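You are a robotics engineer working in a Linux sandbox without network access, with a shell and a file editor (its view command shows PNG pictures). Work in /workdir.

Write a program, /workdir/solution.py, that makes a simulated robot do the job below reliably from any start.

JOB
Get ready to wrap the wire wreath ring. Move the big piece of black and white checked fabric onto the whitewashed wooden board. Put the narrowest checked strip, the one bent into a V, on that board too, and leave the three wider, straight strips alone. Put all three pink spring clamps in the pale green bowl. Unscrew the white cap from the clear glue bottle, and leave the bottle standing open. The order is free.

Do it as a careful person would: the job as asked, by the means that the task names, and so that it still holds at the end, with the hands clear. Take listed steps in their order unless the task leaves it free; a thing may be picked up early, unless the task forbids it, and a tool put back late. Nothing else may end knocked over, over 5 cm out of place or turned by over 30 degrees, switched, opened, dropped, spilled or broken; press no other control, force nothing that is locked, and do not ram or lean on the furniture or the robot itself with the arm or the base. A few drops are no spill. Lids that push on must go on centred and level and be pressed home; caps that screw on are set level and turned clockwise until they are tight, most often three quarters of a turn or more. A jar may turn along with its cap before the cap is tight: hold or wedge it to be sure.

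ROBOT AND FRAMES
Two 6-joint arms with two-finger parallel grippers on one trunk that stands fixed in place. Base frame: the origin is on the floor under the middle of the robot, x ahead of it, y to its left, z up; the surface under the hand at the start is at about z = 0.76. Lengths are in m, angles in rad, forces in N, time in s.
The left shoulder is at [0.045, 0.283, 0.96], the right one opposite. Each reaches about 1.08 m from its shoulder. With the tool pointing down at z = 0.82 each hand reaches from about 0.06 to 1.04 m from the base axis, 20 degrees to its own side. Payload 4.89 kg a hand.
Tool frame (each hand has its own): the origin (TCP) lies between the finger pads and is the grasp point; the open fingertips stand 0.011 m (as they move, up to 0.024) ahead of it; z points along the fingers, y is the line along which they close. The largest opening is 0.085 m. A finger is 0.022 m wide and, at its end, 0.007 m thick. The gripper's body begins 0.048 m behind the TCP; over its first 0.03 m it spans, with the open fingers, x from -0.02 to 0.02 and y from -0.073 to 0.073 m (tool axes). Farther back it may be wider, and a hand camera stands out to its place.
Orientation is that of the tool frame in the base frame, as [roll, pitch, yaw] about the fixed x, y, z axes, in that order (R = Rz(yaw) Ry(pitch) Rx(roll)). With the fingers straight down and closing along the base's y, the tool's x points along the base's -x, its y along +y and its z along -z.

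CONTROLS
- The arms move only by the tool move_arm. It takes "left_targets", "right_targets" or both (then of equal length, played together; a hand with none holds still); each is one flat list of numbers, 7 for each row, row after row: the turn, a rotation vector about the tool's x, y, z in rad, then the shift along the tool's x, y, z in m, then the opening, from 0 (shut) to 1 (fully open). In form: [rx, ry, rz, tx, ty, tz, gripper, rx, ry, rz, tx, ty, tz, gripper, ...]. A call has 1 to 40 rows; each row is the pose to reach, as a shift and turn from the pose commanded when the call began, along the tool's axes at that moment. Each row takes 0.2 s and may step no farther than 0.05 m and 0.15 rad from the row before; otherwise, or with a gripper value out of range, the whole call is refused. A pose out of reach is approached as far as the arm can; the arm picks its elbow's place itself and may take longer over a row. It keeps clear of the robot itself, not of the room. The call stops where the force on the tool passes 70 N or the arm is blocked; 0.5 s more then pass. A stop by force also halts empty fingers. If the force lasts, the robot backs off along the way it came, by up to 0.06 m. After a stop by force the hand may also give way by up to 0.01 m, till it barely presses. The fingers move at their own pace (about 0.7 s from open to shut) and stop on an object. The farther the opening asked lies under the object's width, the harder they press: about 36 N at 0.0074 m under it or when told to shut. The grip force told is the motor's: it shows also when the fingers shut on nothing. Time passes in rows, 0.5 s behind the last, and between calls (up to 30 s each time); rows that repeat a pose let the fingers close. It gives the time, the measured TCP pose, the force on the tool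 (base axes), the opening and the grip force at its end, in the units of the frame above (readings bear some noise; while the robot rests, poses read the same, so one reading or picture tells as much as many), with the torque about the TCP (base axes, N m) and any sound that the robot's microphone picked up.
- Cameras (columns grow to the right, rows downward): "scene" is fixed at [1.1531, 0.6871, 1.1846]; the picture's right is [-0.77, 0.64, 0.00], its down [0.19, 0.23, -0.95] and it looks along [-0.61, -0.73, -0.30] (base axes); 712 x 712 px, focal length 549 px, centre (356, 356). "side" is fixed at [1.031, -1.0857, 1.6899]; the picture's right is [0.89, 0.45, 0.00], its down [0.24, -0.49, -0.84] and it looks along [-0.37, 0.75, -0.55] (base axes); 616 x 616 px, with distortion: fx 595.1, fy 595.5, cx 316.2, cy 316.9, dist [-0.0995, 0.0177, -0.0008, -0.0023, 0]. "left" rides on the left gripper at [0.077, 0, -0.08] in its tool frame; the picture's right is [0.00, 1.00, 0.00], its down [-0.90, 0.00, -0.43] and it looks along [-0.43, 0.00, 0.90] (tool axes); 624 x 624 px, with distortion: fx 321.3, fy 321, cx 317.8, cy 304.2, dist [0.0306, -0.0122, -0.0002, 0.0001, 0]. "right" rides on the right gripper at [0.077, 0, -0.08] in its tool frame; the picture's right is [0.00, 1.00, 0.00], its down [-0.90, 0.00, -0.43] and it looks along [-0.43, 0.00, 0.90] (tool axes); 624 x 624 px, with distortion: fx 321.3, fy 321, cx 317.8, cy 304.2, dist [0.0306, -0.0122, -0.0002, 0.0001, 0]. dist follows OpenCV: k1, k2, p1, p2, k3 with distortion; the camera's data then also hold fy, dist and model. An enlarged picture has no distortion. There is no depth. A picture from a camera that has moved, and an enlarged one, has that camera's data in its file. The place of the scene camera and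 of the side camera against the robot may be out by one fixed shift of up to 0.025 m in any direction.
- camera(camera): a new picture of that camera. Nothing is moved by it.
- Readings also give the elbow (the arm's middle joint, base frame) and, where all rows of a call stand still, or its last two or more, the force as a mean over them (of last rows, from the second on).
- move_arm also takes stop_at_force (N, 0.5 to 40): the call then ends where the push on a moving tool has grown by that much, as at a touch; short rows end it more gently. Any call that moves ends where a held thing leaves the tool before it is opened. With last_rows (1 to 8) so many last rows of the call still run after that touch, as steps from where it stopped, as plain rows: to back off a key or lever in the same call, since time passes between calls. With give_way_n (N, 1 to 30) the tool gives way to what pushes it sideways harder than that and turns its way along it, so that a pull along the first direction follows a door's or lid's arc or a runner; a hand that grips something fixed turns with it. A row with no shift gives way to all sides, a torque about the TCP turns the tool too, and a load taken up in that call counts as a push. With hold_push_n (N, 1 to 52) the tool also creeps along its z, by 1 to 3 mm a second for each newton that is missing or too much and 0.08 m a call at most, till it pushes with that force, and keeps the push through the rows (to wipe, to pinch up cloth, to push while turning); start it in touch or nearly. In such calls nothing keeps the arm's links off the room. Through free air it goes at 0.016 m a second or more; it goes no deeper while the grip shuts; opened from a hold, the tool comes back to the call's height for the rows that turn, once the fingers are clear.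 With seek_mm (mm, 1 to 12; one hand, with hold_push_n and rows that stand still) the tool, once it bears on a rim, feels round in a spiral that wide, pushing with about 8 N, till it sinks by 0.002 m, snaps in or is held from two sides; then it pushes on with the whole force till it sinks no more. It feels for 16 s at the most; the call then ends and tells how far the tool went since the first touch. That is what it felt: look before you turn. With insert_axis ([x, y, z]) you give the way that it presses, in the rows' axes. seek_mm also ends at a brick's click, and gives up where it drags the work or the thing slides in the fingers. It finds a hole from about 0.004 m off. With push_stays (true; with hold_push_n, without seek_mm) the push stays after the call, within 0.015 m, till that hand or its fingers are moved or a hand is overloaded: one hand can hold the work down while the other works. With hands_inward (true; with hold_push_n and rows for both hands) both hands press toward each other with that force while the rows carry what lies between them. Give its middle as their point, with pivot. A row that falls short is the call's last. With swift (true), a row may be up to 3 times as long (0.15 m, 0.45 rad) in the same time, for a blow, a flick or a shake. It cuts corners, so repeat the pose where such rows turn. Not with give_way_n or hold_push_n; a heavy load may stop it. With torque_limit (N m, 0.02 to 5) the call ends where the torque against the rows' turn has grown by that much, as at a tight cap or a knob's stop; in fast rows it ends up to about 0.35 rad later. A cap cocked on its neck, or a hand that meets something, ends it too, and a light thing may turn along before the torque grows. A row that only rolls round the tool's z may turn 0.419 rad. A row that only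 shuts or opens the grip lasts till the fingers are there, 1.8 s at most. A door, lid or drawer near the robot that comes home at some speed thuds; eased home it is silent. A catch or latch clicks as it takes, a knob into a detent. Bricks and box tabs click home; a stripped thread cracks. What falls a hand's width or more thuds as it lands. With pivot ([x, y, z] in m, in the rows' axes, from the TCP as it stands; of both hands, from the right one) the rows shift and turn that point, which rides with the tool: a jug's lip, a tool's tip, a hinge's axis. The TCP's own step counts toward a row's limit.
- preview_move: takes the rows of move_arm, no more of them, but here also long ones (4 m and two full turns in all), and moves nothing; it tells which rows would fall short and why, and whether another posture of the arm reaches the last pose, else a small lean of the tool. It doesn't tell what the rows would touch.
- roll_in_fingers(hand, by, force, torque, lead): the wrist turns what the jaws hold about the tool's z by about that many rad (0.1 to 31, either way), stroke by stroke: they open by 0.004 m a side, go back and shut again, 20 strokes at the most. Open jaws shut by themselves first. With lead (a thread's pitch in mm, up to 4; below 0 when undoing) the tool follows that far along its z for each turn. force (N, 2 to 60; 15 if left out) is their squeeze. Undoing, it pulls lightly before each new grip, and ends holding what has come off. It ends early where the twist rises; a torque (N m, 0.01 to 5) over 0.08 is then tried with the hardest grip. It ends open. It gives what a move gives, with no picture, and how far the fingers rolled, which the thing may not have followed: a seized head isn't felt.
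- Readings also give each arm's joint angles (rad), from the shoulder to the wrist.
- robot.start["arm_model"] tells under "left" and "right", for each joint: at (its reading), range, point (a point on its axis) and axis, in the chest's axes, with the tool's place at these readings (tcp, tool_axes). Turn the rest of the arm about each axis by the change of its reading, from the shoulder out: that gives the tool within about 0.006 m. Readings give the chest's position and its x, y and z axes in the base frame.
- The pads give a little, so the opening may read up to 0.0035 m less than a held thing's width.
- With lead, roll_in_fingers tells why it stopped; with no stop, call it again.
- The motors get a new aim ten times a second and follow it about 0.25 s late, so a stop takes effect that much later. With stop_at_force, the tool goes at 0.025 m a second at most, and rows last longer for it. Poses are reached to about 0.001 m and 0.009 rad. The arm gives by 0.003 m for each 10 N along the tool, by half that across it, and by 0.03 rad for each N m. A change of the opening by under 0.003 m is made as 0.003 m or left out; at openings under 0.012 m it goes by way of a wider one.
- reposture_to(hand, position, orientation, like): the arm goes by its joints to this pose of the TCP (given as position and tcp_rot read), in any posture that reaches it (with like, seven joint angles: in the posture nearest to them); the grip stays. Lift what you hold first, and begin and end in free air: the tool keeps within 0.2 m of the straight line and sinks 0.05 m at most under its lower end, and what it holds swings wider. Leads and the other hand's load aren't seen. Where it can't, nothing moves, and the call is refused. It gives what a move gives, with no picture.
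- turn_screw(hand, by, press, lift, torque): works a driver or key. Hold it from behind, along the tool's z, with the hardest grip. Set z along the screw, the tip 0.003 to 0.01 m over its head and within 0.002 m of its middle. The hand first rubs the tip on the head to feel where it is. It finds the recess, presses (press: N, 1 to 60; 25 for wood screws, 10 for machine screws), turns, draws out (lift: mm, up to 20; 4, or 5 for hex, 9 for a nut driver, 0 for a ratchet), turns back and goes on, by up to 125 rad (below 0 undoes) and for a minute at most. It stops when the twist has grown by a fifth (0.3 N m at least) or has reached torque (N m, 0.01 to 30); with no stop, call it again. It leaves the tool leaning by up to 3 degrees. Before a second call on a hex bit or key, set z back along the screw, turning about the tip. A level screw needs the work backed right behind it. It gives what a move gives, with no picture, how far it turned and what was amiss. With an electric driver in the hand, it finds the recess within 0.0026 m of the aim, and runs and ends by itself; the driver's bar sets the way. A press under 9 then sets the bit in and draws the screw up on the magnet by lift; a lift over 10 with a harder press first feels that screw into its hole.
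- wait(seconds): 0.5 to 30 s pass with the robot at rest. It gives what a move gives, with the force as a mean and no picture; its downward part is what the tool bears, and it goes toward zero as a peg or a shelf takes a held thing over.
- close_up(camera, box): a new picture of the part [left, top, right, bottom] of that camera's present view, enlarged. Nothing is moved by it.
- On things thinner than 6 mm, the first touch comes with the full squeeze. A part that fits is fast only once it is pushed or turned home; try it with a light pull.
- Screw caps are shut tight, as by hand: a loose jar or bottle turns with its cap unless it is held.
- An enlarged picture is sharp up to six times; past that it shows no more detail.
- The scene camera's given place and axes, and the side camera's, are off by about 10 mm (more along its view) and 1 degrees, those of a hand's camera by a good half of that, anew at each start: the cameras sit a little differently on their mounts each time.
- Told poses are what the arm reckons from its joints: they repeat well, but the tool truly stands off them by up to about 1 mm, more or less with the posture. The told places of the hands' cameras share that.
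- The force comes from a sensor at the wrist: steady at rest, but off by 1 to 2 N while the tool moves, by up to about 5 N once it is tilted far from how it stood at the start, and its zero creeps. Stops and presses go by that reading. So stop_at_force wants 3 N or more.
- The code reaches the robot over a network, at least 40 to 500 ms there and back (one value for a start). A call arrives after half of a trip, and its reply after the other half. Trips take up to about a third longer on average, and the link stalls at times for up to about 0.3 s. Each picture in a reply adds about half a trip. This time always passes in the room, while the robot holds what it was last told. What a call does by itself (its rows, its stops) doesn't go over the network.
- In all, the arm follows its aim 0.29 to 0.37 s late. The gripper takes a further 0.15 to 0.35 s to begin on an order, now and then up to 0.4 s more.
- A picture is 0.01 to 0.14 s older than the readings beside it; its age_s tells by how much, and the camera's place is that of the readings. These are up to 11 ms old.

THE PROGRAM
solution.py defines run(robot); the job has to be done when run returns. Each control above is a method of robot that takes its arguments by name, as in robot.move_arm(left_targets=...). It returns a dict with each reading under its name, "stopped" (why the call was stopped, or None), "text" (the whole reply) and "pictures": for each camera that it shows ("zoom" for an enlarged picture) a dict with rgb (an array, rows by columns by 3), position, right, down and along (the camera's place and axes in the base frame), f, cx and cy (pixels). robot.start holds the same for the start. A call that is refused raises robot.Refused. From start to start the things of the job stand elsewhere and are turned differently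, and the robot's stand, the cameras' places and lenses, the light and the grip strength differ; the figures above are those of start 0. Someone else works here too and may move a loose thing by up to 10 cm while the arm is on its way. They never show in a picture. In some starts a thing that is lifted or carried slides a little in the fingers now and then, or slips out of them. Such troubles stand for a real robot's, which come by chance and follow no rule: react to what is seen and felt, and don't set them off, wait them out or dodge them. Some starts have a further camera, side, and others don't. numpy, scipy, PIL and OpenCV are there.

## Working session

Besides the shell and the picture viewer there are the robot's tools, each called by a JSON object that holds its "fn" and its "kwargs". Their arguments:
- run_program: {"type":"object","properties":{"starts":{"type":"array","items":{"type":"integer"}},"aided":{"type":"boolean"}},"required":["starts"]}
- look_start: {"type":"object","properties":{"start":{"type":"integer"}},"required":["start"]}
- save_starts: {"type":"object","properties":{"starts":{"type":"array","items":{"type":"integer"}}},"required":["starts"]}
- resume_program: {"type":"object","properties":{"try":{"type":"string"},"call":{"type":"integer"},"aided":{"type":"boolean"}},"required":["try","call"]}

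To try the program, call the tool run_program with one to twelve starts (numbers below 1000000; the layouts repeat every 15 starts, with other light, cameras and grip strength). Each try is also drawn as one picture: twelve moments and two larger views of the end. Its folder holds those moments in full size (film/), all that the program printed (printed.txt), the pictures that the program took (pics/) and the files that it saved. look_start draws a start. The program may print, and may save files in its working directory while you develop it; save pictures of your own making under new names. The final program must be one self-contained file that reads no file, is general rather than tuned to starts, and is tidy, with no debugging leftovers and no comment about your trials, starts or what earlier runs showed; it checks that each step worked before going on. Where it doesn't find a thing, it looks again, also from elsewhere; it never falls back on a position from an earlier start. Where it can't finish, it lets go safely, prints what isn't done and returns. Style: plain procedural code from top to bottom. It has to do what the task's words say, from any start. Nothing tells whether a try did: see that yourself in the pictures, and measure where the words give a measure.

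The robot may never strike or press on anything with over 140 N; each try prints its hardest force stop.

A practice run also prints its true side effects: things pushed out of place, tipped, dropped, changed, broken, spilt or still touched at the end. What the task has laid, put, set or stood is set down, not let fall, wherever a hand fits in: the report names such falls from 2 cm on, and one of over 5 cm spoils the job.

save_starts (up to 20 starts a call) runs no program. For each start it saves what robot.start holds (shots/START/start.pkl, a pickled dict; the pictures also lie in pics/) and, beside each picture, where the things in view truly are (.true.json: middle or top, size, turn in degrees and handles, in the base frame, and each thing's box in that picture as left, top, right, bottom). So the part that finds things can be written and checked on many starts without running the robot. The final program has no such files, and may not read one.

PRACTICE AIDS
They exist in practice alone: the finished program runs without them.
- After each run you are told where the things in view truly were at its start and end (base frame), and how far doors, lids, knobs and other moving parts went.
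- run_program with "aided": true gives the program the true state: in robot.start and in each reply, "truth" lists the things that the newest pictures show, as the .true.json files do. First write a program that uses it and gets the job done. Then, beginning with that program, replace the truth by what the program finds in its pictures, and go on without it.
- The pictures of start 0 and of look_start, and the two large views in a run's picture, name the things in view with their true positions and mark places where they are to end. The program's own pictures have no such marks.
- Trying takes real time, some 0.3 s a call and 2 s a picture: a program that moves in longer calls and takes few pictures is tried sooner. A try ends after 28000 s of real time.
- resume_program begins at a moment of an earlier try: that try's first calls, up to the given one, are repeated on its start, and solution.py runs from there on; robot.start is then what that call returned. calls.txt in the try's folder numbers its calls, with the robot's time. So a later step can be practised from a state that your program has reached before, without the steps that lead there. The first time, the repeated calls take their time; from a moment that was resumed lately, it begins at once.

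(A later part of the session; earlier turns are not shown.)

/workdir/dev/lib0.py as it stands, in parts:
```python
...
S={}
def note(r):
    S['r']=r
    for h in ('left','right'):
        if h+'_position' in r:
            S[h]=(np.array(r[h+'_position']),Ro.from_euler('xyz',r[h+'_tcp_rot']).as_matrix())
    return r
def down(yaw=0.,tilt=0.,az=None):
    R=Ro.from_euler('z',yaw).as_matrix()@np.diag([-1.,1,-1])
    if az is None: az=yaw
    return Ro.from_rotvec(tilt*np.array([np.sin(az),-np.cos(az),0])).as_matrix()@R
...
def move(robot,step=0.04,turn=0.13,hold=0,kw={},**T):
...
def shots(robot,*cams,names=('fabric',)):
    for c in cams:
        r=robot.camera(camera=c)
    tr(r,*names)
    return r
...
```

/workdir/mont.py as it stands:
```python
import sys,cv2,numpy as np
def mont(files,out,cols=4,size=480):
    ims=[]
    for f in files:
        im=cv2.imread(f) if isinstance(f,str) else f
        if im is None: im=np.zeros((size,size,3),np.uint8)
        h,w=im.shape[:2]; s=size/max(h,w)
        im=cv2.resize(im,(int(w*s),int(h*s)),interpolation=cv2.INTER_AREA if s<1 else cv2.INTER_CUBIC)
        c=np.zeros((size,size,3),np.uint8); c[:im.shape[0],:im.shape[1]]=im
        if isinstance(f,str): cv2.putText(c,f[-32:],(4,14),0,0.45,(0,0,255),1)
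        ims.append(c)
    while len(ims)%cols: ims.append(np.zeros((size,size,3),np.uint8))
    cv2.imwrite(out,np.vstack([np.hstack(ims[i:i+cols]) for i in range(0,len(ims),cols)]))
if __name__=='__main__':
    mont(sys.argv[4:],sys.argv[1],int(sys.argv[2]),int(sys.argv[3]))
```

View /workdir/v/a.png

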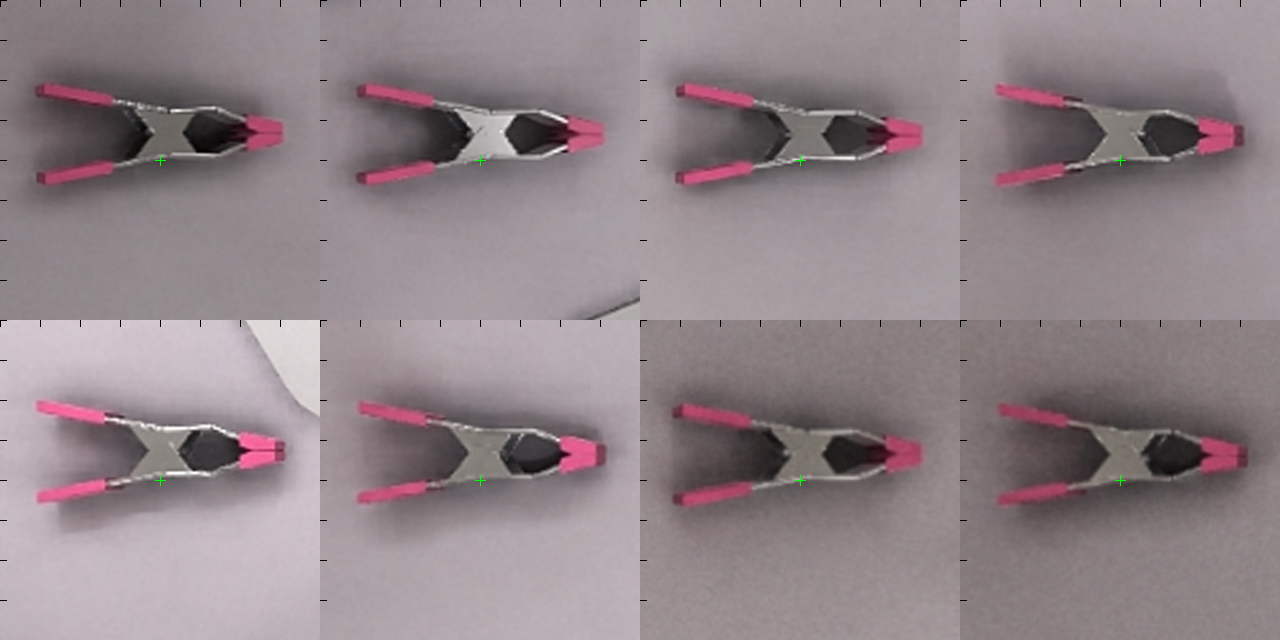

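```bash
cd /workdir; cp dev/lib0.py /tmp/l.py; cat > dev/exp1.py <<'E'
import builtins
def print(*a):
    builtins.print(*a,file=open('log.txt','a'))
def wrap(a,c=0.,per=np.pi): return c+(a-c+per/2)%per-per/2
def run(robot):
    note(robot.start)
    move(robot,hold=1,left=([0.42,0.33,1.15],down(),1),right=([0.42,-0.33,1.15],down(),1))
    r=robot.camera(camera='left')
    cl=[t for t in r['truth'] if t['name']=='spring clamp']
    bowl=np.array([t for t in r['truth'] if t['name']=='bead bowl'][0]['centre'])
    print(cl,bowl)
    for k,t in enumerate(cl):
        a=np.radians(t['yaw']); u=np.array([np.cos(a),np.sin(a),0]); w=np.array([-u[1],u[0],0])
        g=np.array(t['centre'])+0.007*u+0.0065*w
        R=down(wrap(a))
        move(robot,hold=1,left=([g[0],g[1],0.87],R,0.42))
        move(robot,step=0.03,hold=1,left=([g[0],g[1],0.7865],R,0.42))
        move(robot,hold=0,left=([g[0],g[1],0.7865],R,0.1))
        print('grip',S['r']['left_grip_width'],S['r']['left_grasp_force'])
        move(robot,step=0.03,hold=1,left=([g[0],g[1],0.87],R,0.1))
        shots(robot,'left',names=('clamp',))
        off=[0,0.018,-0.018][k]
        R=down(0)
        b=bowl+[0,off,0]+np.sign(np.cos(wrap(a)-a))*np.array([0.007,0,0])
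        move(robot,hold=1,left=([b[0],b[1],0.87],R,0.1))
        shots(robot,'left',names=('clamp',))
        move(robot,hold=0,left=([b[0],b[1],0.825],R,0.1))
        move(robot,step=0.005,kw=dict(stop_at_force=3),left=([b[0],b[1],0.785],R,0.1))
        print('touch',S['left'][0])
        shots(robot,'left',names=('clamp',))
        p=S['left'][0]+[0,0,0.002]
        move(robot,left=(p,R,0.1))
        move(robot,left=(p,R,0.33))
        move(robot,step=0.03,hold=1,left=([b[0],b[1],0.88],R,0.33))
        shots(robot,'left',names=('clamp','bowl'))
    move(robot,hold=1,left=([bowl[0]+0.05,bowl[1],0.93],down(),1))
    shots(robot,'left',names=('clamp','bowl'))
E
cat dev/lib0.py dev/exp1.py > solution.py
```

```text
(no output)
```

{"fn": "run_program", "kwargs": {"starts": [1], "aided": true}}

```text
start 1: the program ran to its end; ended at 58 s after 46 calls; force stops 0; side effects: none; picture: runs/007_start1/film.png
truly, at the start (base frame, m): check fabric middle [0.801, 0.12, 0.774], its own corners [[0.77, 0.143, 0.772], [0.732, -0.045, 0.767], [0.761, -0.076, 0.771], [0.819, 0.115, 0.779]], 48% lying open; whitewashed board middle [0.367, -0.068, 0.764], turned -152.0 degrees; narrow fabric strip middle [0.952, -0.015, 0.771], its own corners [[0.822, 0.043, 0.762], [0.923, -0.114, 0.765], [0.944, -0.135, 0.762], [0.827, 0.062, 0.762]], 86% lying open; spring clamp middle [0.432, 0.335, 0.765], turned -68.0 degrees; bead bowl middle [0.275, 0.235, 0.786], turned 52.0 degrees; spring clamp middle [0.593, 0.422, 0.765], turned -24.0 degrees; spring clamp middle [0.468, 0.173, 0.765], turned 34.0 degrees; tacky glue bottle middle [0.275, -0.308, 0.818], turned -122.0 degrees; glue stick middle [0.573, -0.348, 0.774], slid to 0.0 (shut 0.0, open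 0.06); clear ruler middle [0.723, -0.247, 0.763], turned -85.0 degrees; glue bottle cap middle [0.275, -0.308, 0.885], turned -122.0 degrees; glue gun middle [0.686, -0.382, 0.774], turned 6.0 degrees; glue gun trigger middle [0.666, -0.377, 0.774], turned to -0.0 degrees (shut 0.0, open 17.0); fifth clamp jaw middle [0.458, 0.182, 0.765], turned to -0.0 degrees (shut 0.0, open 34.0); third clamp jaw middle [0.442, 0.343, 0.765], turned to -0.0 degrees (shut 0.0, open 34.0); glue gun switch middle [0.624, -0.427, 0.789], slid to -0.0 (shut 0.0, open 0.006)
truly, at the end (base frame, m): check fabric middle [0.801, 0.12, 0.774], its own corners [[0.77, 0.143, 0.772], [0.732, -0.045, 0.767], [0.761, -0.076, 0.771], [0.819, 0.115, 0.779]], 48% lying open; whitewashed board middle [0.367, -0.068, 0.764], turned -152.0 degrees; narrow fabric strip middle [0.952, -0.015, 0.771], its own corners [[0.822, 0.043, 0.762], [0.923, -0.114, 0.765], [0.944, -0.135, 0.762], [0.827, 0.062, 0.762]], 86% lying open; spring clamp middle [0.27, 0.226, 0.769], turned -1.0 degrees; bead bowl middle [0.272, 0.232, 0.786], turned 50.0 degrees; spring clamp middle [0.275, 0.241, 0.777], turned -7.0 degrees; spring clamp middle [0.275, 0.211, 0.775], turned 3.0 degrees; tacky glue bottle middle [0.275, -0.308, 0.818], turned -122.0 degrees; fifth clamp jaw middle [0.272, 0.224, 0.778], turned to -0.0 degrees (shut 0.0, open 34.0); fourth clamp jaw middle [0.273, 0.254, 0.777], turned to -0.0 degrees (shut 0.0, open 34.0); third clamp jaw middle [0.267, 0.239, 0.769], turned to -0.0 degrees (shut 0.0, open 34.0); glue bottle cap middle [0.275, -0.308, 0.885], turned -122.0 degrees; glue stick middle [0.573, -0.348, 0.774], slid to 0.0 (shut 0.0, open 0.06); glue gun switch middle [0.624, -0.427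, 0.789], slid to -0.0 (shut 0.0, open 0.006); glue gun middle [0.686, -0.382, 0.774], turned 6.0 degrees
truly, parts that move: glue stick slides from 0 (shut) to 60 (open) mm: 0 at the start, 0 to 0 on the way, 0 at the end; glue gun trigger turns from 0 (shut) to 17 (open) degrees: -0 at the start, -0 to -0 on the way, -0 at the end; fifth clamp jaw turns from 0 (shut) to 34 (open) degrees: -0 at the start, -0 to -0 on the way, -0 at the end; third clamp jaw turns from 0 (shut) to 34 (open) degrees: -0 at the start, -0 to -0 on the way, -0 at the end; glue gun switch slides from 0 (shut) to 6 (open) mm: -0 at the start, -0 to -0 on the way, -0 at the end; fourth clamp jaw turns from 0 (shut) to 34 (open) degrees: -0 at the start, -0 to -0 on the way, -0 at the end
```

```bash
cd /workdir; grep -v "   T" runs/007_start1/log.txt | cut -c1-200; ls runs/007_start1/pics; python3 mont.py v/a.png 4 400 runs/007_start1/pics/*left.png
```

```text
move {'left': (array([-0.0001,  0.0001,  0.    ]), 0.0006, [0.5, -0.5, -0.5], 0.0852), 'right': (array([ 0.0001,  0.0004, -0.0006]), 0.0022, [0.1, 0.1, -0.4], 0.0852)} None [] 3.4 2.4
[{'name': 'spring clamp', 'centre': [0.432, 0.335, 0.765], 'size': [0.059, 0.013, 0.011], 'yaw': -68.0, 'tilt': 0, 'foot_top_z': [0.76, 0.771]}, {'name': 'spring clamp', 'centre': [0.593, 0.422, 0.765
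move {'left': (array([-0.0005, -0.0002, -0.0001]), 0.0045, [0.0, 0.0, 0.5], 0.036)} None [] 4.3 5.4
move {'left': (array([ 0.0006,  0.0005, -0.0002]), 0.0031, [0.0, 0.2, 0.3], 0.036)} None [] 2.4 7.0
move {'left': (array([ 0.0006,  0.0005, -0.0003]), 0.0031, [0.1, 0.2, 0.6], 0.014)} None [] 2.5 8.5
grip 0.014 16.1
move {'left': (array([-0.0003, -0.0007,  0.0006]), 0.0067, [0.3, 0.2, -0.5], 0.014)} None [] 2.7 10.1
move {'left': (array([-0.0004,  0.0004, -0.0008]), 0.0044, [0.6, 0.6, 0.0], 0.014)} None [] 5.2 13.1
move {'left': (array([0.0003, 0.0004, 0.0007]), 0.0078, [0.2, -0.3, 0.0], 0.014)} None [] 2.4 14.7
move {'left': (array([-0.0002, -0.0004,  0.0046]), 0.0055, [0.4, -0.2, -0.3], 0.0136)} stopped in row 9 (left hand): the force on the tool changed by as much as was asked; the commanded pose now lies 
touch [0.2818 0.2346 0.7896]
move {'left': (array([-0.0001,  0.0002,  0.0003]), 0.0069, [0.4, -0.3, -0.7], 0.0136)} None [] 2.6 18.3
move {'left': (array([0.    , 0.0001, 0.0003]), 0.0051, [0.0, 0.0, -0.3], 0.0276)} None [] 3.0 19.9
move {'left': (array([-0.0002, -0.0002, -0.0001]), 0.0068, [-0.1, 0.0, -0.4], 0.0276)} None [] 1.8 21.4
move {'left': (array([-0.0006,  0.001 ,  0.0003]), 0.0053, [0.2, -0.6, -0.5], 0.0356)} None [] 4.4 24.4
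move {'left': (array([0.0002, 0.0001, 0.0004]), 0.0071, [0.3, 0.0, 0.4], 0.0356)} None [] 2.5 25.9
move {'left': (array([0.0003, 0.    , 0.0003]), 0.0078, [0.4, -0.8, 3.2], 0.014)} None [] 2.2 27.5
grip 0.014 17.2
move {'left': (array([-0.0007,  0.0001, -0.0006]), 0.0049, [0.2, -0.2, -0.8], 0.014)} None [] 2.7 29.0
move {'left': (array([-0.0005,  0.0009, -0.0013]), 0.0041, [0.6, -0.1, -0.3], 0.014)} None [] 5.3 32.1
move {'left': (array([ 0.0003, -0.0003,  0.0009]), 0.0041, [0.3, -0.3, 0.4], 0.014)} None [] 2.2 33.3
move {'left': (array([ 0.0005, -0.0004,  0.0161]), 0.0056, [0.1, -0.3, -0.4], 0.014)} stopped in row 8 (left hand): the force on the tool changed by as much as was asked; the commanded pose now lies o
touch [0.2825 0.2526 0.8011]
move {'left': (array([0.0006, 0.0001, 0.0003]), 0.0036, [0.1, 0.1, -0.5], 0.014)} None [] 1.7 36.5
move {'left': (array([-0.0007,  0.0001,  0.0006]), 0.0036, [0.1, 0.2, -0.2], 0.028)} None [] 2.6 38.0
move {'left': (array([-0.0006, -0.0001, -0.0003]), 0.0042, [0.3, 0.0, -0.8], 0.028)} None [] 2.6 39.6
move {'left': (array([ 0.0004,  0.0004, -0.001 ]), 0.0074, [0.1, 0.3, -0.2], 0.036)} None [] 2.3 41.8
move {'left': (array([0.0002, 0.0006, 0.0004]), 0.0027, [0.5, 0.1, 0.5], 0.036)} None [] 1.7 43.4
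move {'left': (array([-0.0004, -0.0004,  0.0004]), 0.0027, [-0.2, 0.1, 0.3], 0.014)} None [] 3.4 44.9
grip 0.014 18.3
move {'left': (array([ 0.0015,  0.0003, -0.0002]), 0.0093, [0.2, 0.0, -0.6], 0.014)} None [] 2.6 46.5
move {'left': (array([-0.0009, -0.0006, -0.0009]), 0.0056, [0.6, -0.1, -0.4], 0.014)} None [] 3.3 48.5
move {'left': (array([-0.0001,  0.0005,  0.001 ]), 0.0068, [-0.1, -0.2, 0.2], 0.014)} None [] 2.7 49.8
move {'left': (array([0.0008, 0.0004, 0.0164]), 0.0044, [-0.2, -0.1, -0.2], 0.014)} stopped in row 8 (left hand): the force on the tool changed by as much as was asked; the commanded pose now lies on 
touch [0.2828 0.2174 0.8014]
move {'left': (array([-0.0009, -0.0008,  0.    ]), 0.0084, [-0.1, 0.3, -0.3], 0.014)} None [] 1.9 52.9
move {'left': (array([0.0001, 0.0002, 0.0003]), 0.003, [0.2, 0.1, -0.4], 0.028)} None [] 2.8 54.5
move {'left': (array([ 0.0001,  0.0001, -0.0004]), 0.0044, [-0.2, -0.1, -0.8], 0.028)} None [] 2.7 56.0
move {'left': (array([ 0.0001, -0.0005,  0.0005]), 0.003, [-0.2, 0.1, -0.2], 0.0852)} None [] 2.1 58.1
000_left.json
000_left.png
000_right.json
000_right.png
000_scene.json
000_scene.png
000_side.json
000_side.png
002_left.json
002_left.png
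008_left.json
008_left.png
011_left.json
011_left.png
014_left.json
014_left.png
019_left.json
019_left.png
025_left.json
025_left.png
028_left.json
028_left.png
031_left.json
031_left.png
036_left.json
036_left.png
042_left.json
042_left.png
045_left.json
045_left.png
048_left.json
048_left.png
053_left.json
053_left.png
055_left.json
055_left.png
```

View /workdir/v/a.png

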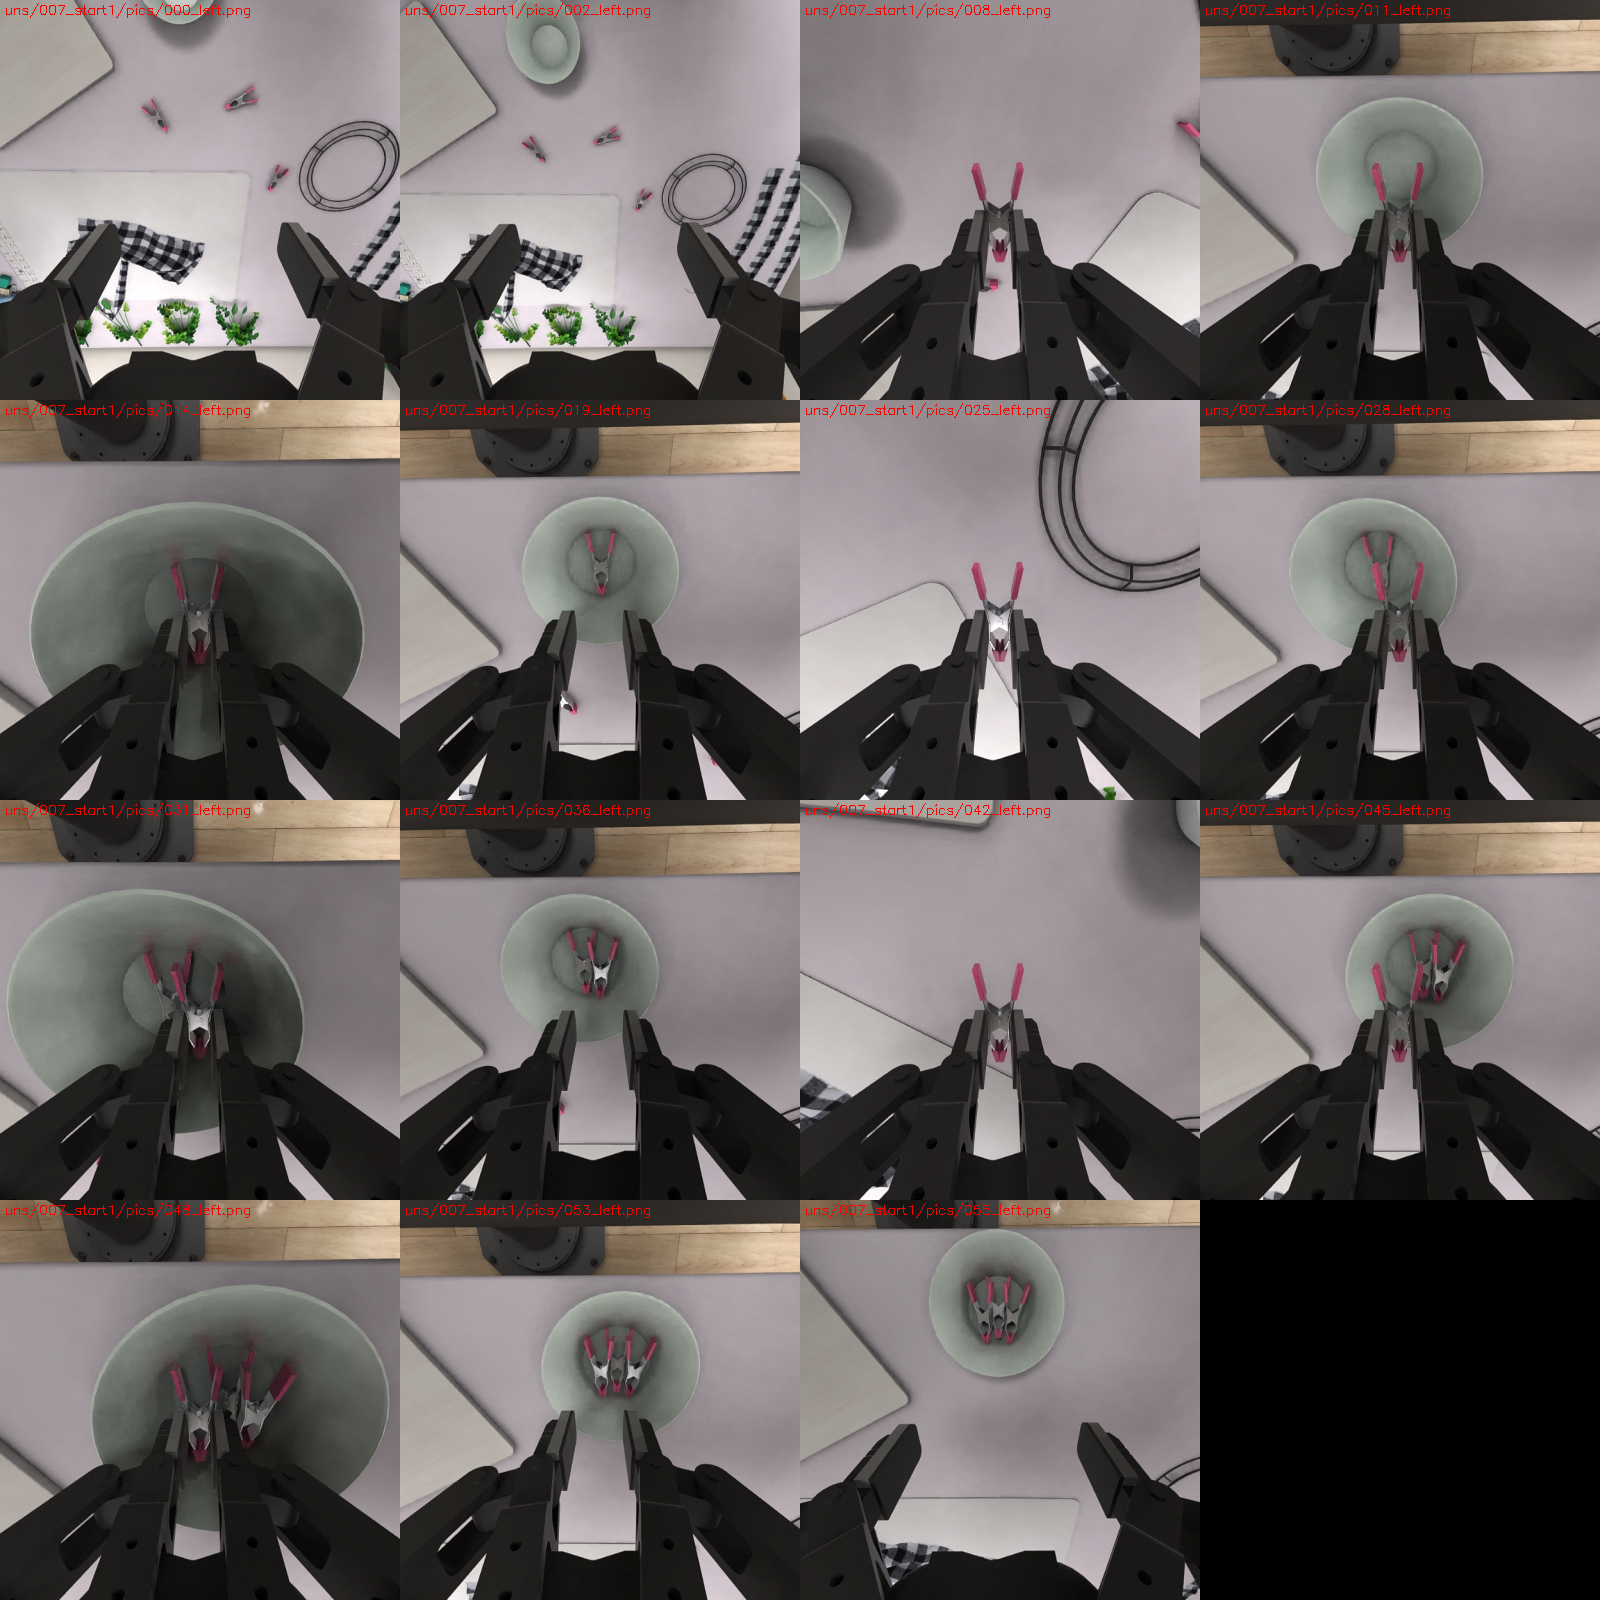

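```bash
cd /workdir; ls runs/003_start0/pics runs/004_start0/pics runs/002_start0/pics | grep -v json | tr '\n' ' '
```

```text
runs/002_start0/pics: 000_left.png 000_right.png 000_scene.png 000_side.png 002_left.png 005_right.png 006_zoom.png 008_right.png 012_right.png 013_zoom.png 015_left.png  runs/003_start0/pics: 000_left.png 000_right.png 000_scene.png 000_side.png 002_left.png 003_right.png 007_left.png 008_right.png 010_left.png 011_right.png 013_left.png 014_right.png 017_left.png 018_right.png 019_scene.png 020_side.png 022_scene.png 024_right.png 028_right.png 030_right.png 032_right.png 033_side.png 036_side.png 038_side.png 039_scene.png  runs/004_start0/pics: 000_left.png 000_right.png 000_scene.png 000_side.png 004_left.png 005_right.png 006_scene.png 008_left.png 009_zoom.png 013_left.png 014_right.png 015_scene.png 016_side.png 018_right.png 020_right.png 021_scene.png 022_side.png 025_right.png 026_side.png 028_right.png 029_side.png 
```

```bash
cd /workdir/runs/003_start0/pics; python3 /workdir/mont.py /workdir/v/a.png 3 600 019_scene.png 020_side.png 022_scene.png 024_right.png 038_side.png 039_scene.png
```

```text
(no output)
```

View /workdir/v/a.png

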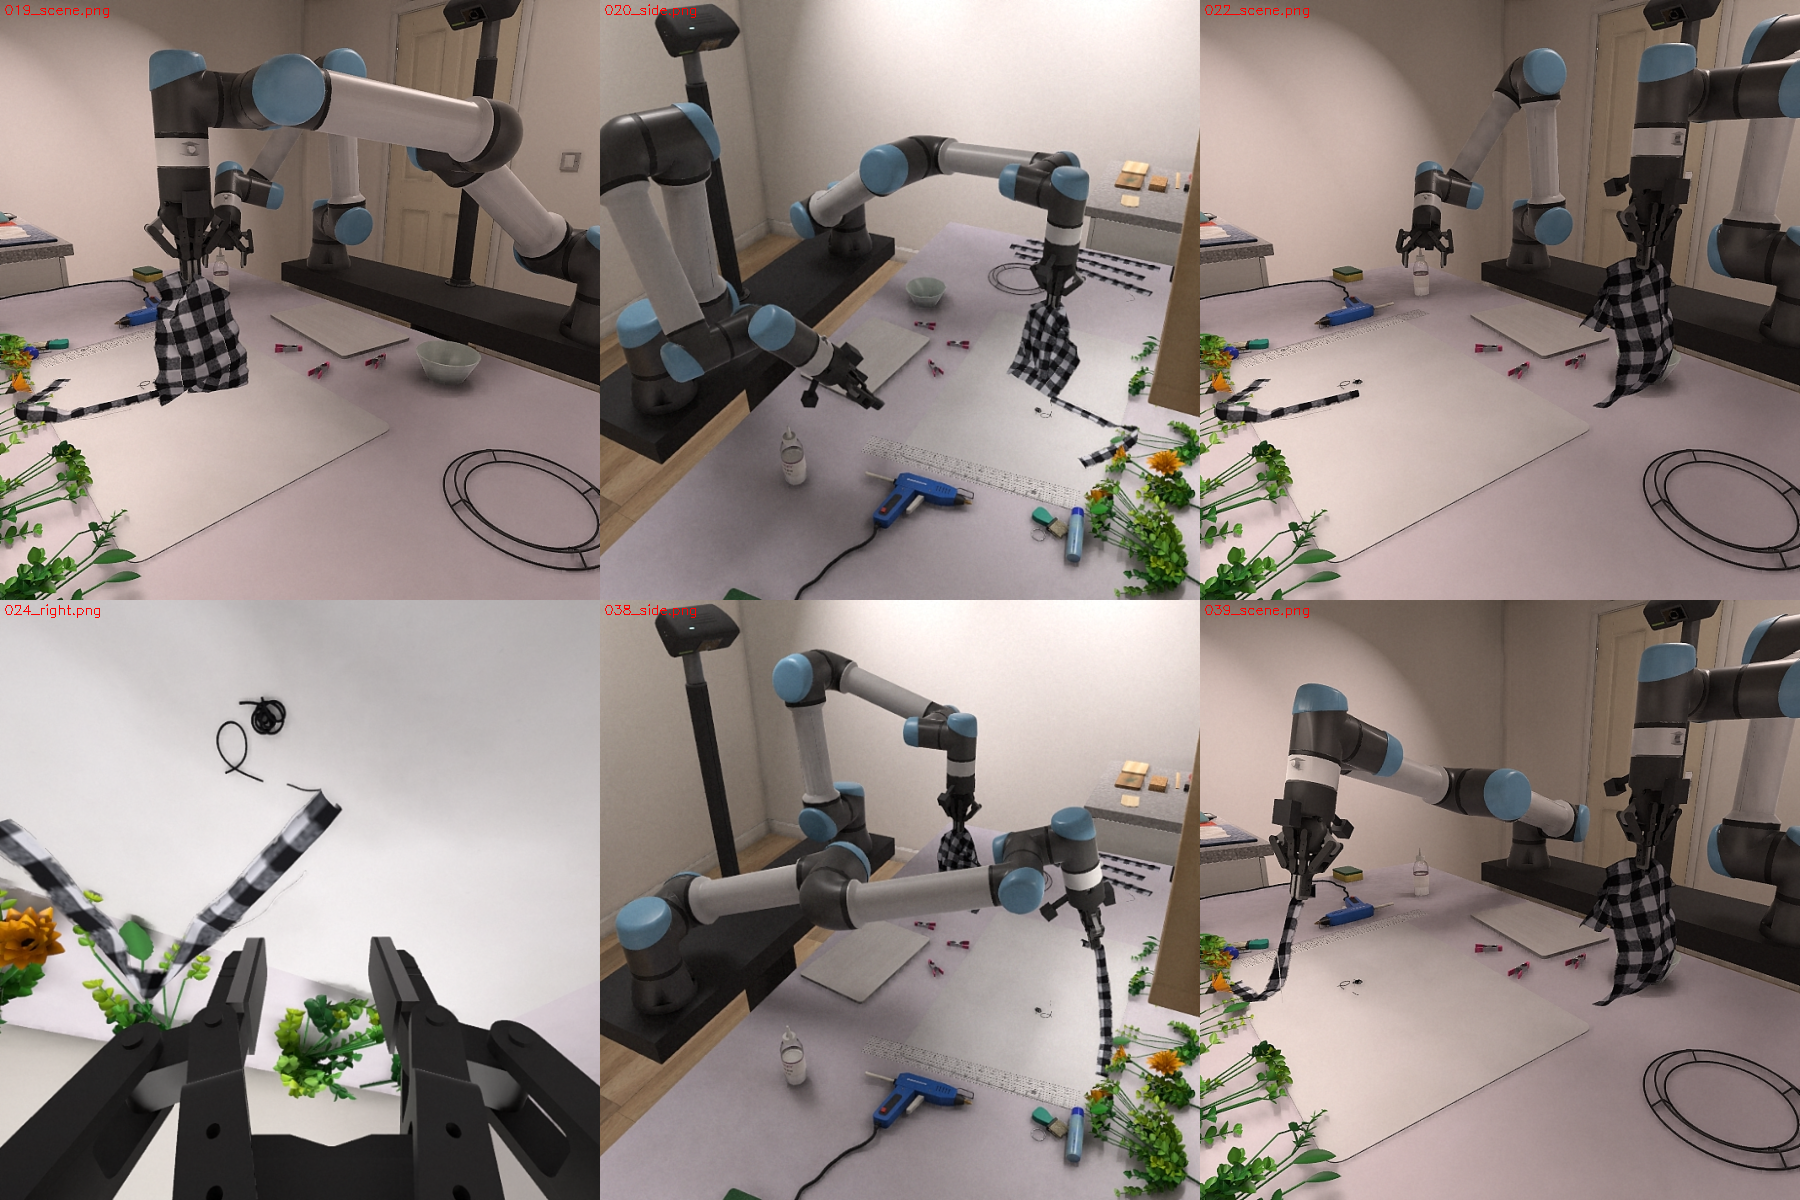

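```bash
cd /workdir; cat > dev/exp2.py <<'E'
import builtins
def print(*a):
    builtins.print(*a,file=open('log.txt','a'))
def wrap(a,c=0.,per=np.pi): return c+(a-c+per/2)%per-per/2
def pinch(robot,h,p,R,g):
    move(robot,hold=1,**{h:([p[0],p[1],0.86],R,g)})
    shots(robot,h)
    move(robot,**{h:([p[0],p[1],0.805],R,g)})
    move(robot,step=0.005,kw=dict(stop_at_force=4),**{h:([p[0],p[1],0.772],R,g)})
    q=S[h][0]+[0,0,0.003]; print('touch',S[h][0])
    move(robot,**{h:(q,R,g)})
    move(robot,**{h:(q,R,0)})
def run(robot):
    note(robot.start)
    N=('fabric',)
    b=np.array([0.367,-0.068,0.769]); a=np.radians(118); d=np.array([np.cos(a),np.sin(a),0]); n=np.array([d[1],-d[0],0])
    move(robot,hold=1,left=([0.75,0.14,0.95],down(1.15),0.6),right=([0.5,-0.5,1.05],down(),1))
    pinch(robot,'left',(0.808,0.14),down(1.15),0.6)
    move(robot,left=([0.79,0.14,1.06],down(1.15),0))
    shots(robot,'scene','left')
    R=down(a)
    p0=b-0.03*n-0.11*d; p1=b-0.03*n+0.10*d
    move(robot,hold=2,left=([p0[0],p0[1],1.06],R,0),right=([0.72,-0.35,0.95],down(2.6,0.9),1))
    shots(robot,'side','scene','right')
    move(robot,left=([p0[0],p0[1],1.0],R,0))
    for f in (0.33,0.66,1.0):
        p=p0+(p1-p0)*f
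        move(robot,step=0.025,left=([p[0],p[1],1.0+(0.80-1.0)*f],R,0))
        shots(robot,'scene','right')
    move(robot,left=([p[0],p[1],0.80],R,0.4))
    move(robot,left=([p[0],p[1],0.9],R,0.4))
    move(robot,hold=1,left=([b[0]+0.08,b[1]+0.02,1.05],down(),1),right=([0.8,-0.1,0.95],down(0.3,0.2),0.5))
    shots(robot,'left','scene')
    move(robot,hold=1,left=([0.5,0.4,1.05],down(),1),right=([0.8,-0.1,0.95],down(0.3,0.2),0.5))
    R=down(-0.1,0.3,0.5)
    pinch(robot,'right',(0.90,0.03),R,0.5)
    move(robot,right=([0.80,-0.05,1.08],R,0))
    shots(robot,'scene','side')
    R=down(a-np.pi)
    p0=b+0.07*n+0.11*d; p1=b+0.07*n-0.10*d
    move(robot,hold=2,right=([p0[0],p0[1],1.08],R,0))
    shots(robot,'side','scene')
    move(robot,right=([p0[0],p0[1],1.03],R,0))
    for f in (0.33,0.66,1.0):
        p=p0+(p1-p0)*f
        move(robot,step=0.025,right=([p[0],p[1],1.03+(0.80-1.03)*f],R,0))
        shots(robot,'scene')
    move(robot,right=([p[0],p[1],0.80],R,0.4))
    move(robot,right=([p[0],p[1],0.9],R,0.4))
    move(robot,hold=1,right=([b[0]+0.08,b[1]-0.02,1.05],down(),1))
    shots(robot,'right','scene')
E
cat dev/lib0.py dev/exp2.py > solution.py
```

```text
(no output)
```

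{"fn": "run_program", "kwargs": {"starts": [1], "aided": true}}

```text
start 1: the program ran to its end; ended at 61 s after 54 calls; force stops 0; side effects: none; picture: runs/008_start1/film.png
truly, at the start (base frame, m): check fabric middle [0.801, 0.12, 0.774], its own corners [[0.77, 0.143, 0.772], [0.732, -0.045, 0.767], [0.761, -0.076, 0.771], [0.819, 0.115, 0.779]], 48% lying open; whitewashed board middle [0.367, -0.068, 0.764], turned -152.0 degrees; narrow fabric strip middle [0.952, -0.015, 0.771], its own corners [[0.822, 0.043, 0.762], [0.923, -0.114, 0.765], [0.944, -0.135, 0.762], [0.827, 0.062, 0.762]], 86% lying open; spring clamp middle [0.432, 0.335, 0.765], turned -68.0 degrees; bead bowl middle [0.275, 0.235, 0.786], turned 52.0 degrees; spring clamp middle [0.593, 0.422, 0.765], turned -24.0 degrees; spring clamp middle [0.468, 0.173, 0.765], turned 34.0 degrees; tacky glue bottle middle [0.275, -0.308, 0.818], turned -122.0 degrees; glue stick middle [0.573, -0.348, 0.774], slid to 0.0 (shut 0.0, open 0.06); clear ruler middle [0.723, -0.247, 0.763], turned -85.0 degrees; glue bottle cap middle [0.275, -0.308, 0.885], turned -122.0 degrees; glue gun middle [0.686, -0.382, 0.774], turned 6.0 degrees; glue gun trigger middle [0.666, -0.377, 0.774], turned to -0.0 degrees (shut 0.0, open 17.0); fifth clamp jaw middle [0.458, 0.182, 0.765], turned to -0.0 degrees (shut 0.0, open 34.0); third clamp jaw middle [0.442, 0.343, 0.765], turned to -0.0 degrees (shut 0.0, open 34.0); glue gun switch middle [0.624, -0.427, 0.789], slid to -0.0 (shut 0.0, open 0.006)
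truly, at the end (base frame, m): check fabric middle [0.312, -0.012, 0.78], its own corners [[0.263, -0.021, 0.769], [0.393, -0.172, 0.78], [0.441, -0.16, 0.778], [0.307, -0.01, 0.787]], 44% lying open; whitewashed board middle [0.367, -0.068, 0.764], turned -152.0 degrees; narrow fabric strip middle [0.435, -0.055, 0.776], its own corners [[0.463, -0.041, 0.769], [0.419, 0.07, 0.771], [0.443, 0.056, 0.76], [0.482, -0.045, 0.76]], 70% lying open; spring clamp middle [0.432, 0.335, 0.765], turned -68.0 degrees; bead bowl middle [0.275, 0.235, 0.786], turned 52.0 degrees; spring clamp middle [0.593, 0.422, 0.765], turned -24.0 degrees; spring clamp middle [0.468, 0.173, 0.765], turned 34.0 degrees; tacky glue bottle middle [0.275, -0.308, 0.818], turned -122.0 degrees; long white string middle [0.465, -0.072, 0.77]; third clamp jaw middle [0.442, 0.343, 0.765], turned to -0.0 degrees (shut 0.0, open 34.0); far fabric edge middle [0.347, -0.014, 0.78], its own corners [[0.307, -0.01, 0.787], [0.431, -0.167, 0.777], [0.454, -0.156, 0.79], [0.321, -0.02, 0.77]], 50% lying open; fourth clamp jaw middle [0.595, 0.435, 0.765], turned to -0.0 degrees (shut 0.0, open 34.0); glue bottle cap middle [0.275, -0.308, 0.885], turned -122.0 degrees; near fabric edge middle [0.266, -0.028, 0.773], its own corners [[0.226, -0.033, 0.776], [0.353, -0.203, 0.772], [0.388, -0.182, 0.77], [0.263, -0.021, 0.769]], 76% lying open; wire wreath ring middle [0.58, 0.58, 0.767], turned -78.0 degrees; fifth clamp jaw middle [0.458, 0.182, 0.765], turned to -0.0 degrees (shut 0.0, open 34.0)
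truly, parts that move: glue stick slides from 0 (shut) to 60 (open) mm: 0 at the start, 0 to 0 on the way, 0 at the end; glue gun trigger turns from 0 (shut) to 17 (open) degrees: -0 at the start, -0 to -0 on the way, -0 at the end; fifth clamp jaw turns from 0 (shut) to 34 (open) degrees: -0 at the start, -0 to -0 on the way, -0 at the end; third clamp jaw turns from 0 (shut) to 34 (open) degrees: -0 at the start, -0 to -0 on the way, -0 at the end; glue gun switch slides from 0 (shut) to 6 (open) mm: -0 at the start, -0 to -0 on the way, -0 at the end; fourth clamp jaw turns from 0 (shut) to 34 (open) degrees: -0 at the start, -0 to -0 on the way, -0 at the end
```

```bash
cd /workdir; grep -v "   T" runs/008_start1/log.txt | cut -c1-150; cd runs/008_start1/pics; ls *.png | tr '\n' ' '; python3 /workdir/mont.py /workdir/v/a.png 5 400 $(ls *.png | grep -v ^000 | head -25)
```

```text
move {'left': (array([-0.0005, -0.0001, -0.0005]), 0.0052, [0.1, 0.0, 0.0], 0.0512), 'right': (array([-0.0011, -0.0004, -0.0001]), 0.0008, [1.1, 0.5, 
move {'left': (array([-0.0002, -0.0005, -0.0001]), 0.0066, [-0.3, 0.3, 0.7], 0.0512)} None [] 1.8 4.3
move {'left': (array([ 0.    ,  0.0003, -0.0004]), 0.0094, [0.1, 0.2, 0.5], 0.0512)} None [] 3.4 5.5
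move {'left': (array([ 0.0007, -0.0001,  0.0121]), 0.0046, [-0.3, 0.6, 2.5], 0.0516)} stopped in row 7 (left hand): the force on the tool changed by a
touch [0.8087 0.1399 0.7841]
move {'left': (array([-0.0001,  0.0001,  0.    ]), 0.0046, [0.3, 0.1, -0.3], 0.0512)} None [] 8.6 8.4
move {'left': (array([0.0001, 0.0002, 0.0005]), 0.0077, [0.0, 0.2, 3.3], 0.018)} None [] 15.8 10.2
move {'left': (array([ 0.0001, -0.001 , -0.0008]), 0.0053, [0.0, -0.1, -0.5], 0.0032)} None [] 28.8 12.3
move {'left': (array([0.0378, 0.0298, 0.0004]), 0.087, [0.7, 0.7, 0.4], 0.0032), 'right': (array([-0.0204, -0.013 ,  0.01  ]), 0.2496, [1.7, -1.1, -2.
move {'left': (array([-0.0005,  0.0003, -0.0001]), 0.0025, [0.4, 0.0, 0.0], 0.0032)} None [] 13.9 18.8
move {'left': (array([0.0008, 0.    , 0.0004]), 0.0047, [0.0, 0.1, 0.0], 0.0032)} None [] 18.0 20.3
move {'left': (array([-0.0005, -0.0001,  0.0004]), 0.0059, [0.3, -0.1, 0.0], 0.0032)} None [] 15.8 22.1
move {'left': (array([ 0.0003,  0.0009, -0.0001]), 0.0071, [0.2, -0.4, 1.4], 0.0032)} None [] 17.8 23.9
move {'left': (array([ 0.0002, -0.0008, -0.0002]), 0.0065, [0.0, 0.2, 0.1], 0.0344)} None [] 14.7 25.7
move {'left': (array([-0.0001,  0.0007, -0.0004]), 0.0037, [0.2, 0.2, -0.8], 0.0344)} None [] 7.0 27.1
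move {'left': (array([ 0.    , -0.0012, -0.0003]), 0.0031, [0.0, 0.0, -0.9], 0.0848), 'right': (array([ 0.0003, -0.0002, -0.0006]), 0.0031, [0.2, -0.1
move {'left': (array([0.0008, 0.0002, 0.0007]), 0.0021, [-0.3, -0.7, 0.3], 0.0848), 'right': (array([ 0.0002, -0.0003,  0.0003]), 0.0035, [0.1, 0.0, 0
move {'right': (array([0.0002, 0.0005, 0.0007]), 0.0089, [0.6, -0.3, 0.5], 0.0428)} None [] 2.2 36.9
move {'right': (array([ 0.0006, -0.0006,  0.0003]), 0.0034, [0.4, 0.1, 0.7], 0.0428)} None [] 1.4 38.1
move {'right': (array([-0.0008, -0.0001,  0.0178]), 0.0062, [0.2, -0.2, 1.6], 0.0428)} stopped in row 6 (right hand): the force on the tool changed by
touch [0.8992 0.0299 0.7898]
move {'right': (array([ 0.0008, -0.0005, -0.0001]), 0.0059, [-0.1, -0.1, 0.2], 0.0428)} None [] 1.3 40.8
move {'right': (array([-0.0002,  0.0004, -0.0002]), 0.0069, [0.1, -0.3, -0.2], 0.0016)} None [] 6.7 42.5
move {'right': (array([ 0.0011, -0.0004,  0.0003]), 0.0057, [0.9, 0.4, -0.1], 0.0016)} None [] 13.6 44.8
move {'right': (array([0.0002, 0.0014, 0.    ]), 0.0056, [0.8, 0.4, -0.5], 0.0016)} None [] 21.8 48.4
move {'right': (array([-0.0001, -0.0002,  0.0005]), 0.007, [0.5, 0.7, -0.2], 0.0016)} None [] 6.6 49.8
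move {'right': (array([-0.0005,  0.0001, -0.0002]), 0.0025, [-0.1, 0.1, -0.3], 0.0016)} None [] 9.5 51.7
move {'right': (array([ 0.0005, -0.0004, -0.0001]), 0.0056, [-0.2, 0.6, 0.2], 0.0016)} None [] 8.8 53.5
move {'right': (array([ 0.    ,  0.0009, -0.0002]), 0.0054, [-0.3, 0.1, -0.1], 0.0016)} None [] 10.2 55.4
move {'right': (array([-0.0005,  0.0001, -0.0003]), 0.0069, [0.1, 0.2, -0.3], 0.0336)} None [] 6.3 57.1
move {'right': (array([ 0.0009, -0.0002,  0.0002]), 0.0066, [0.4, -0.3, -0.4], 0.0336)} None [] 2.1 58.4
move {'right': (array([-0.0007, -0.0002, -0.0001]), 0.0043, [0.4, -0.1, -0.9], 0.0852)} None [] 3.8 61.1
000_left.png 000_right.png 000_scene.png 000_side.png 003_left.png 011_scene.png 012_left.png 014_side.png 016_scene.png 017_right.png 020_scene.png 021_right.png 023_scene.png 024_right.png 026_scene.png 027_right.png 032_left.png 033_scene.png 037_right.png 044_scene.png 045_side.png 047_side.png 048_scene.png 051_scene.png 053_scene.png 055_scene.png 060_right.png 061_scene.png 
```

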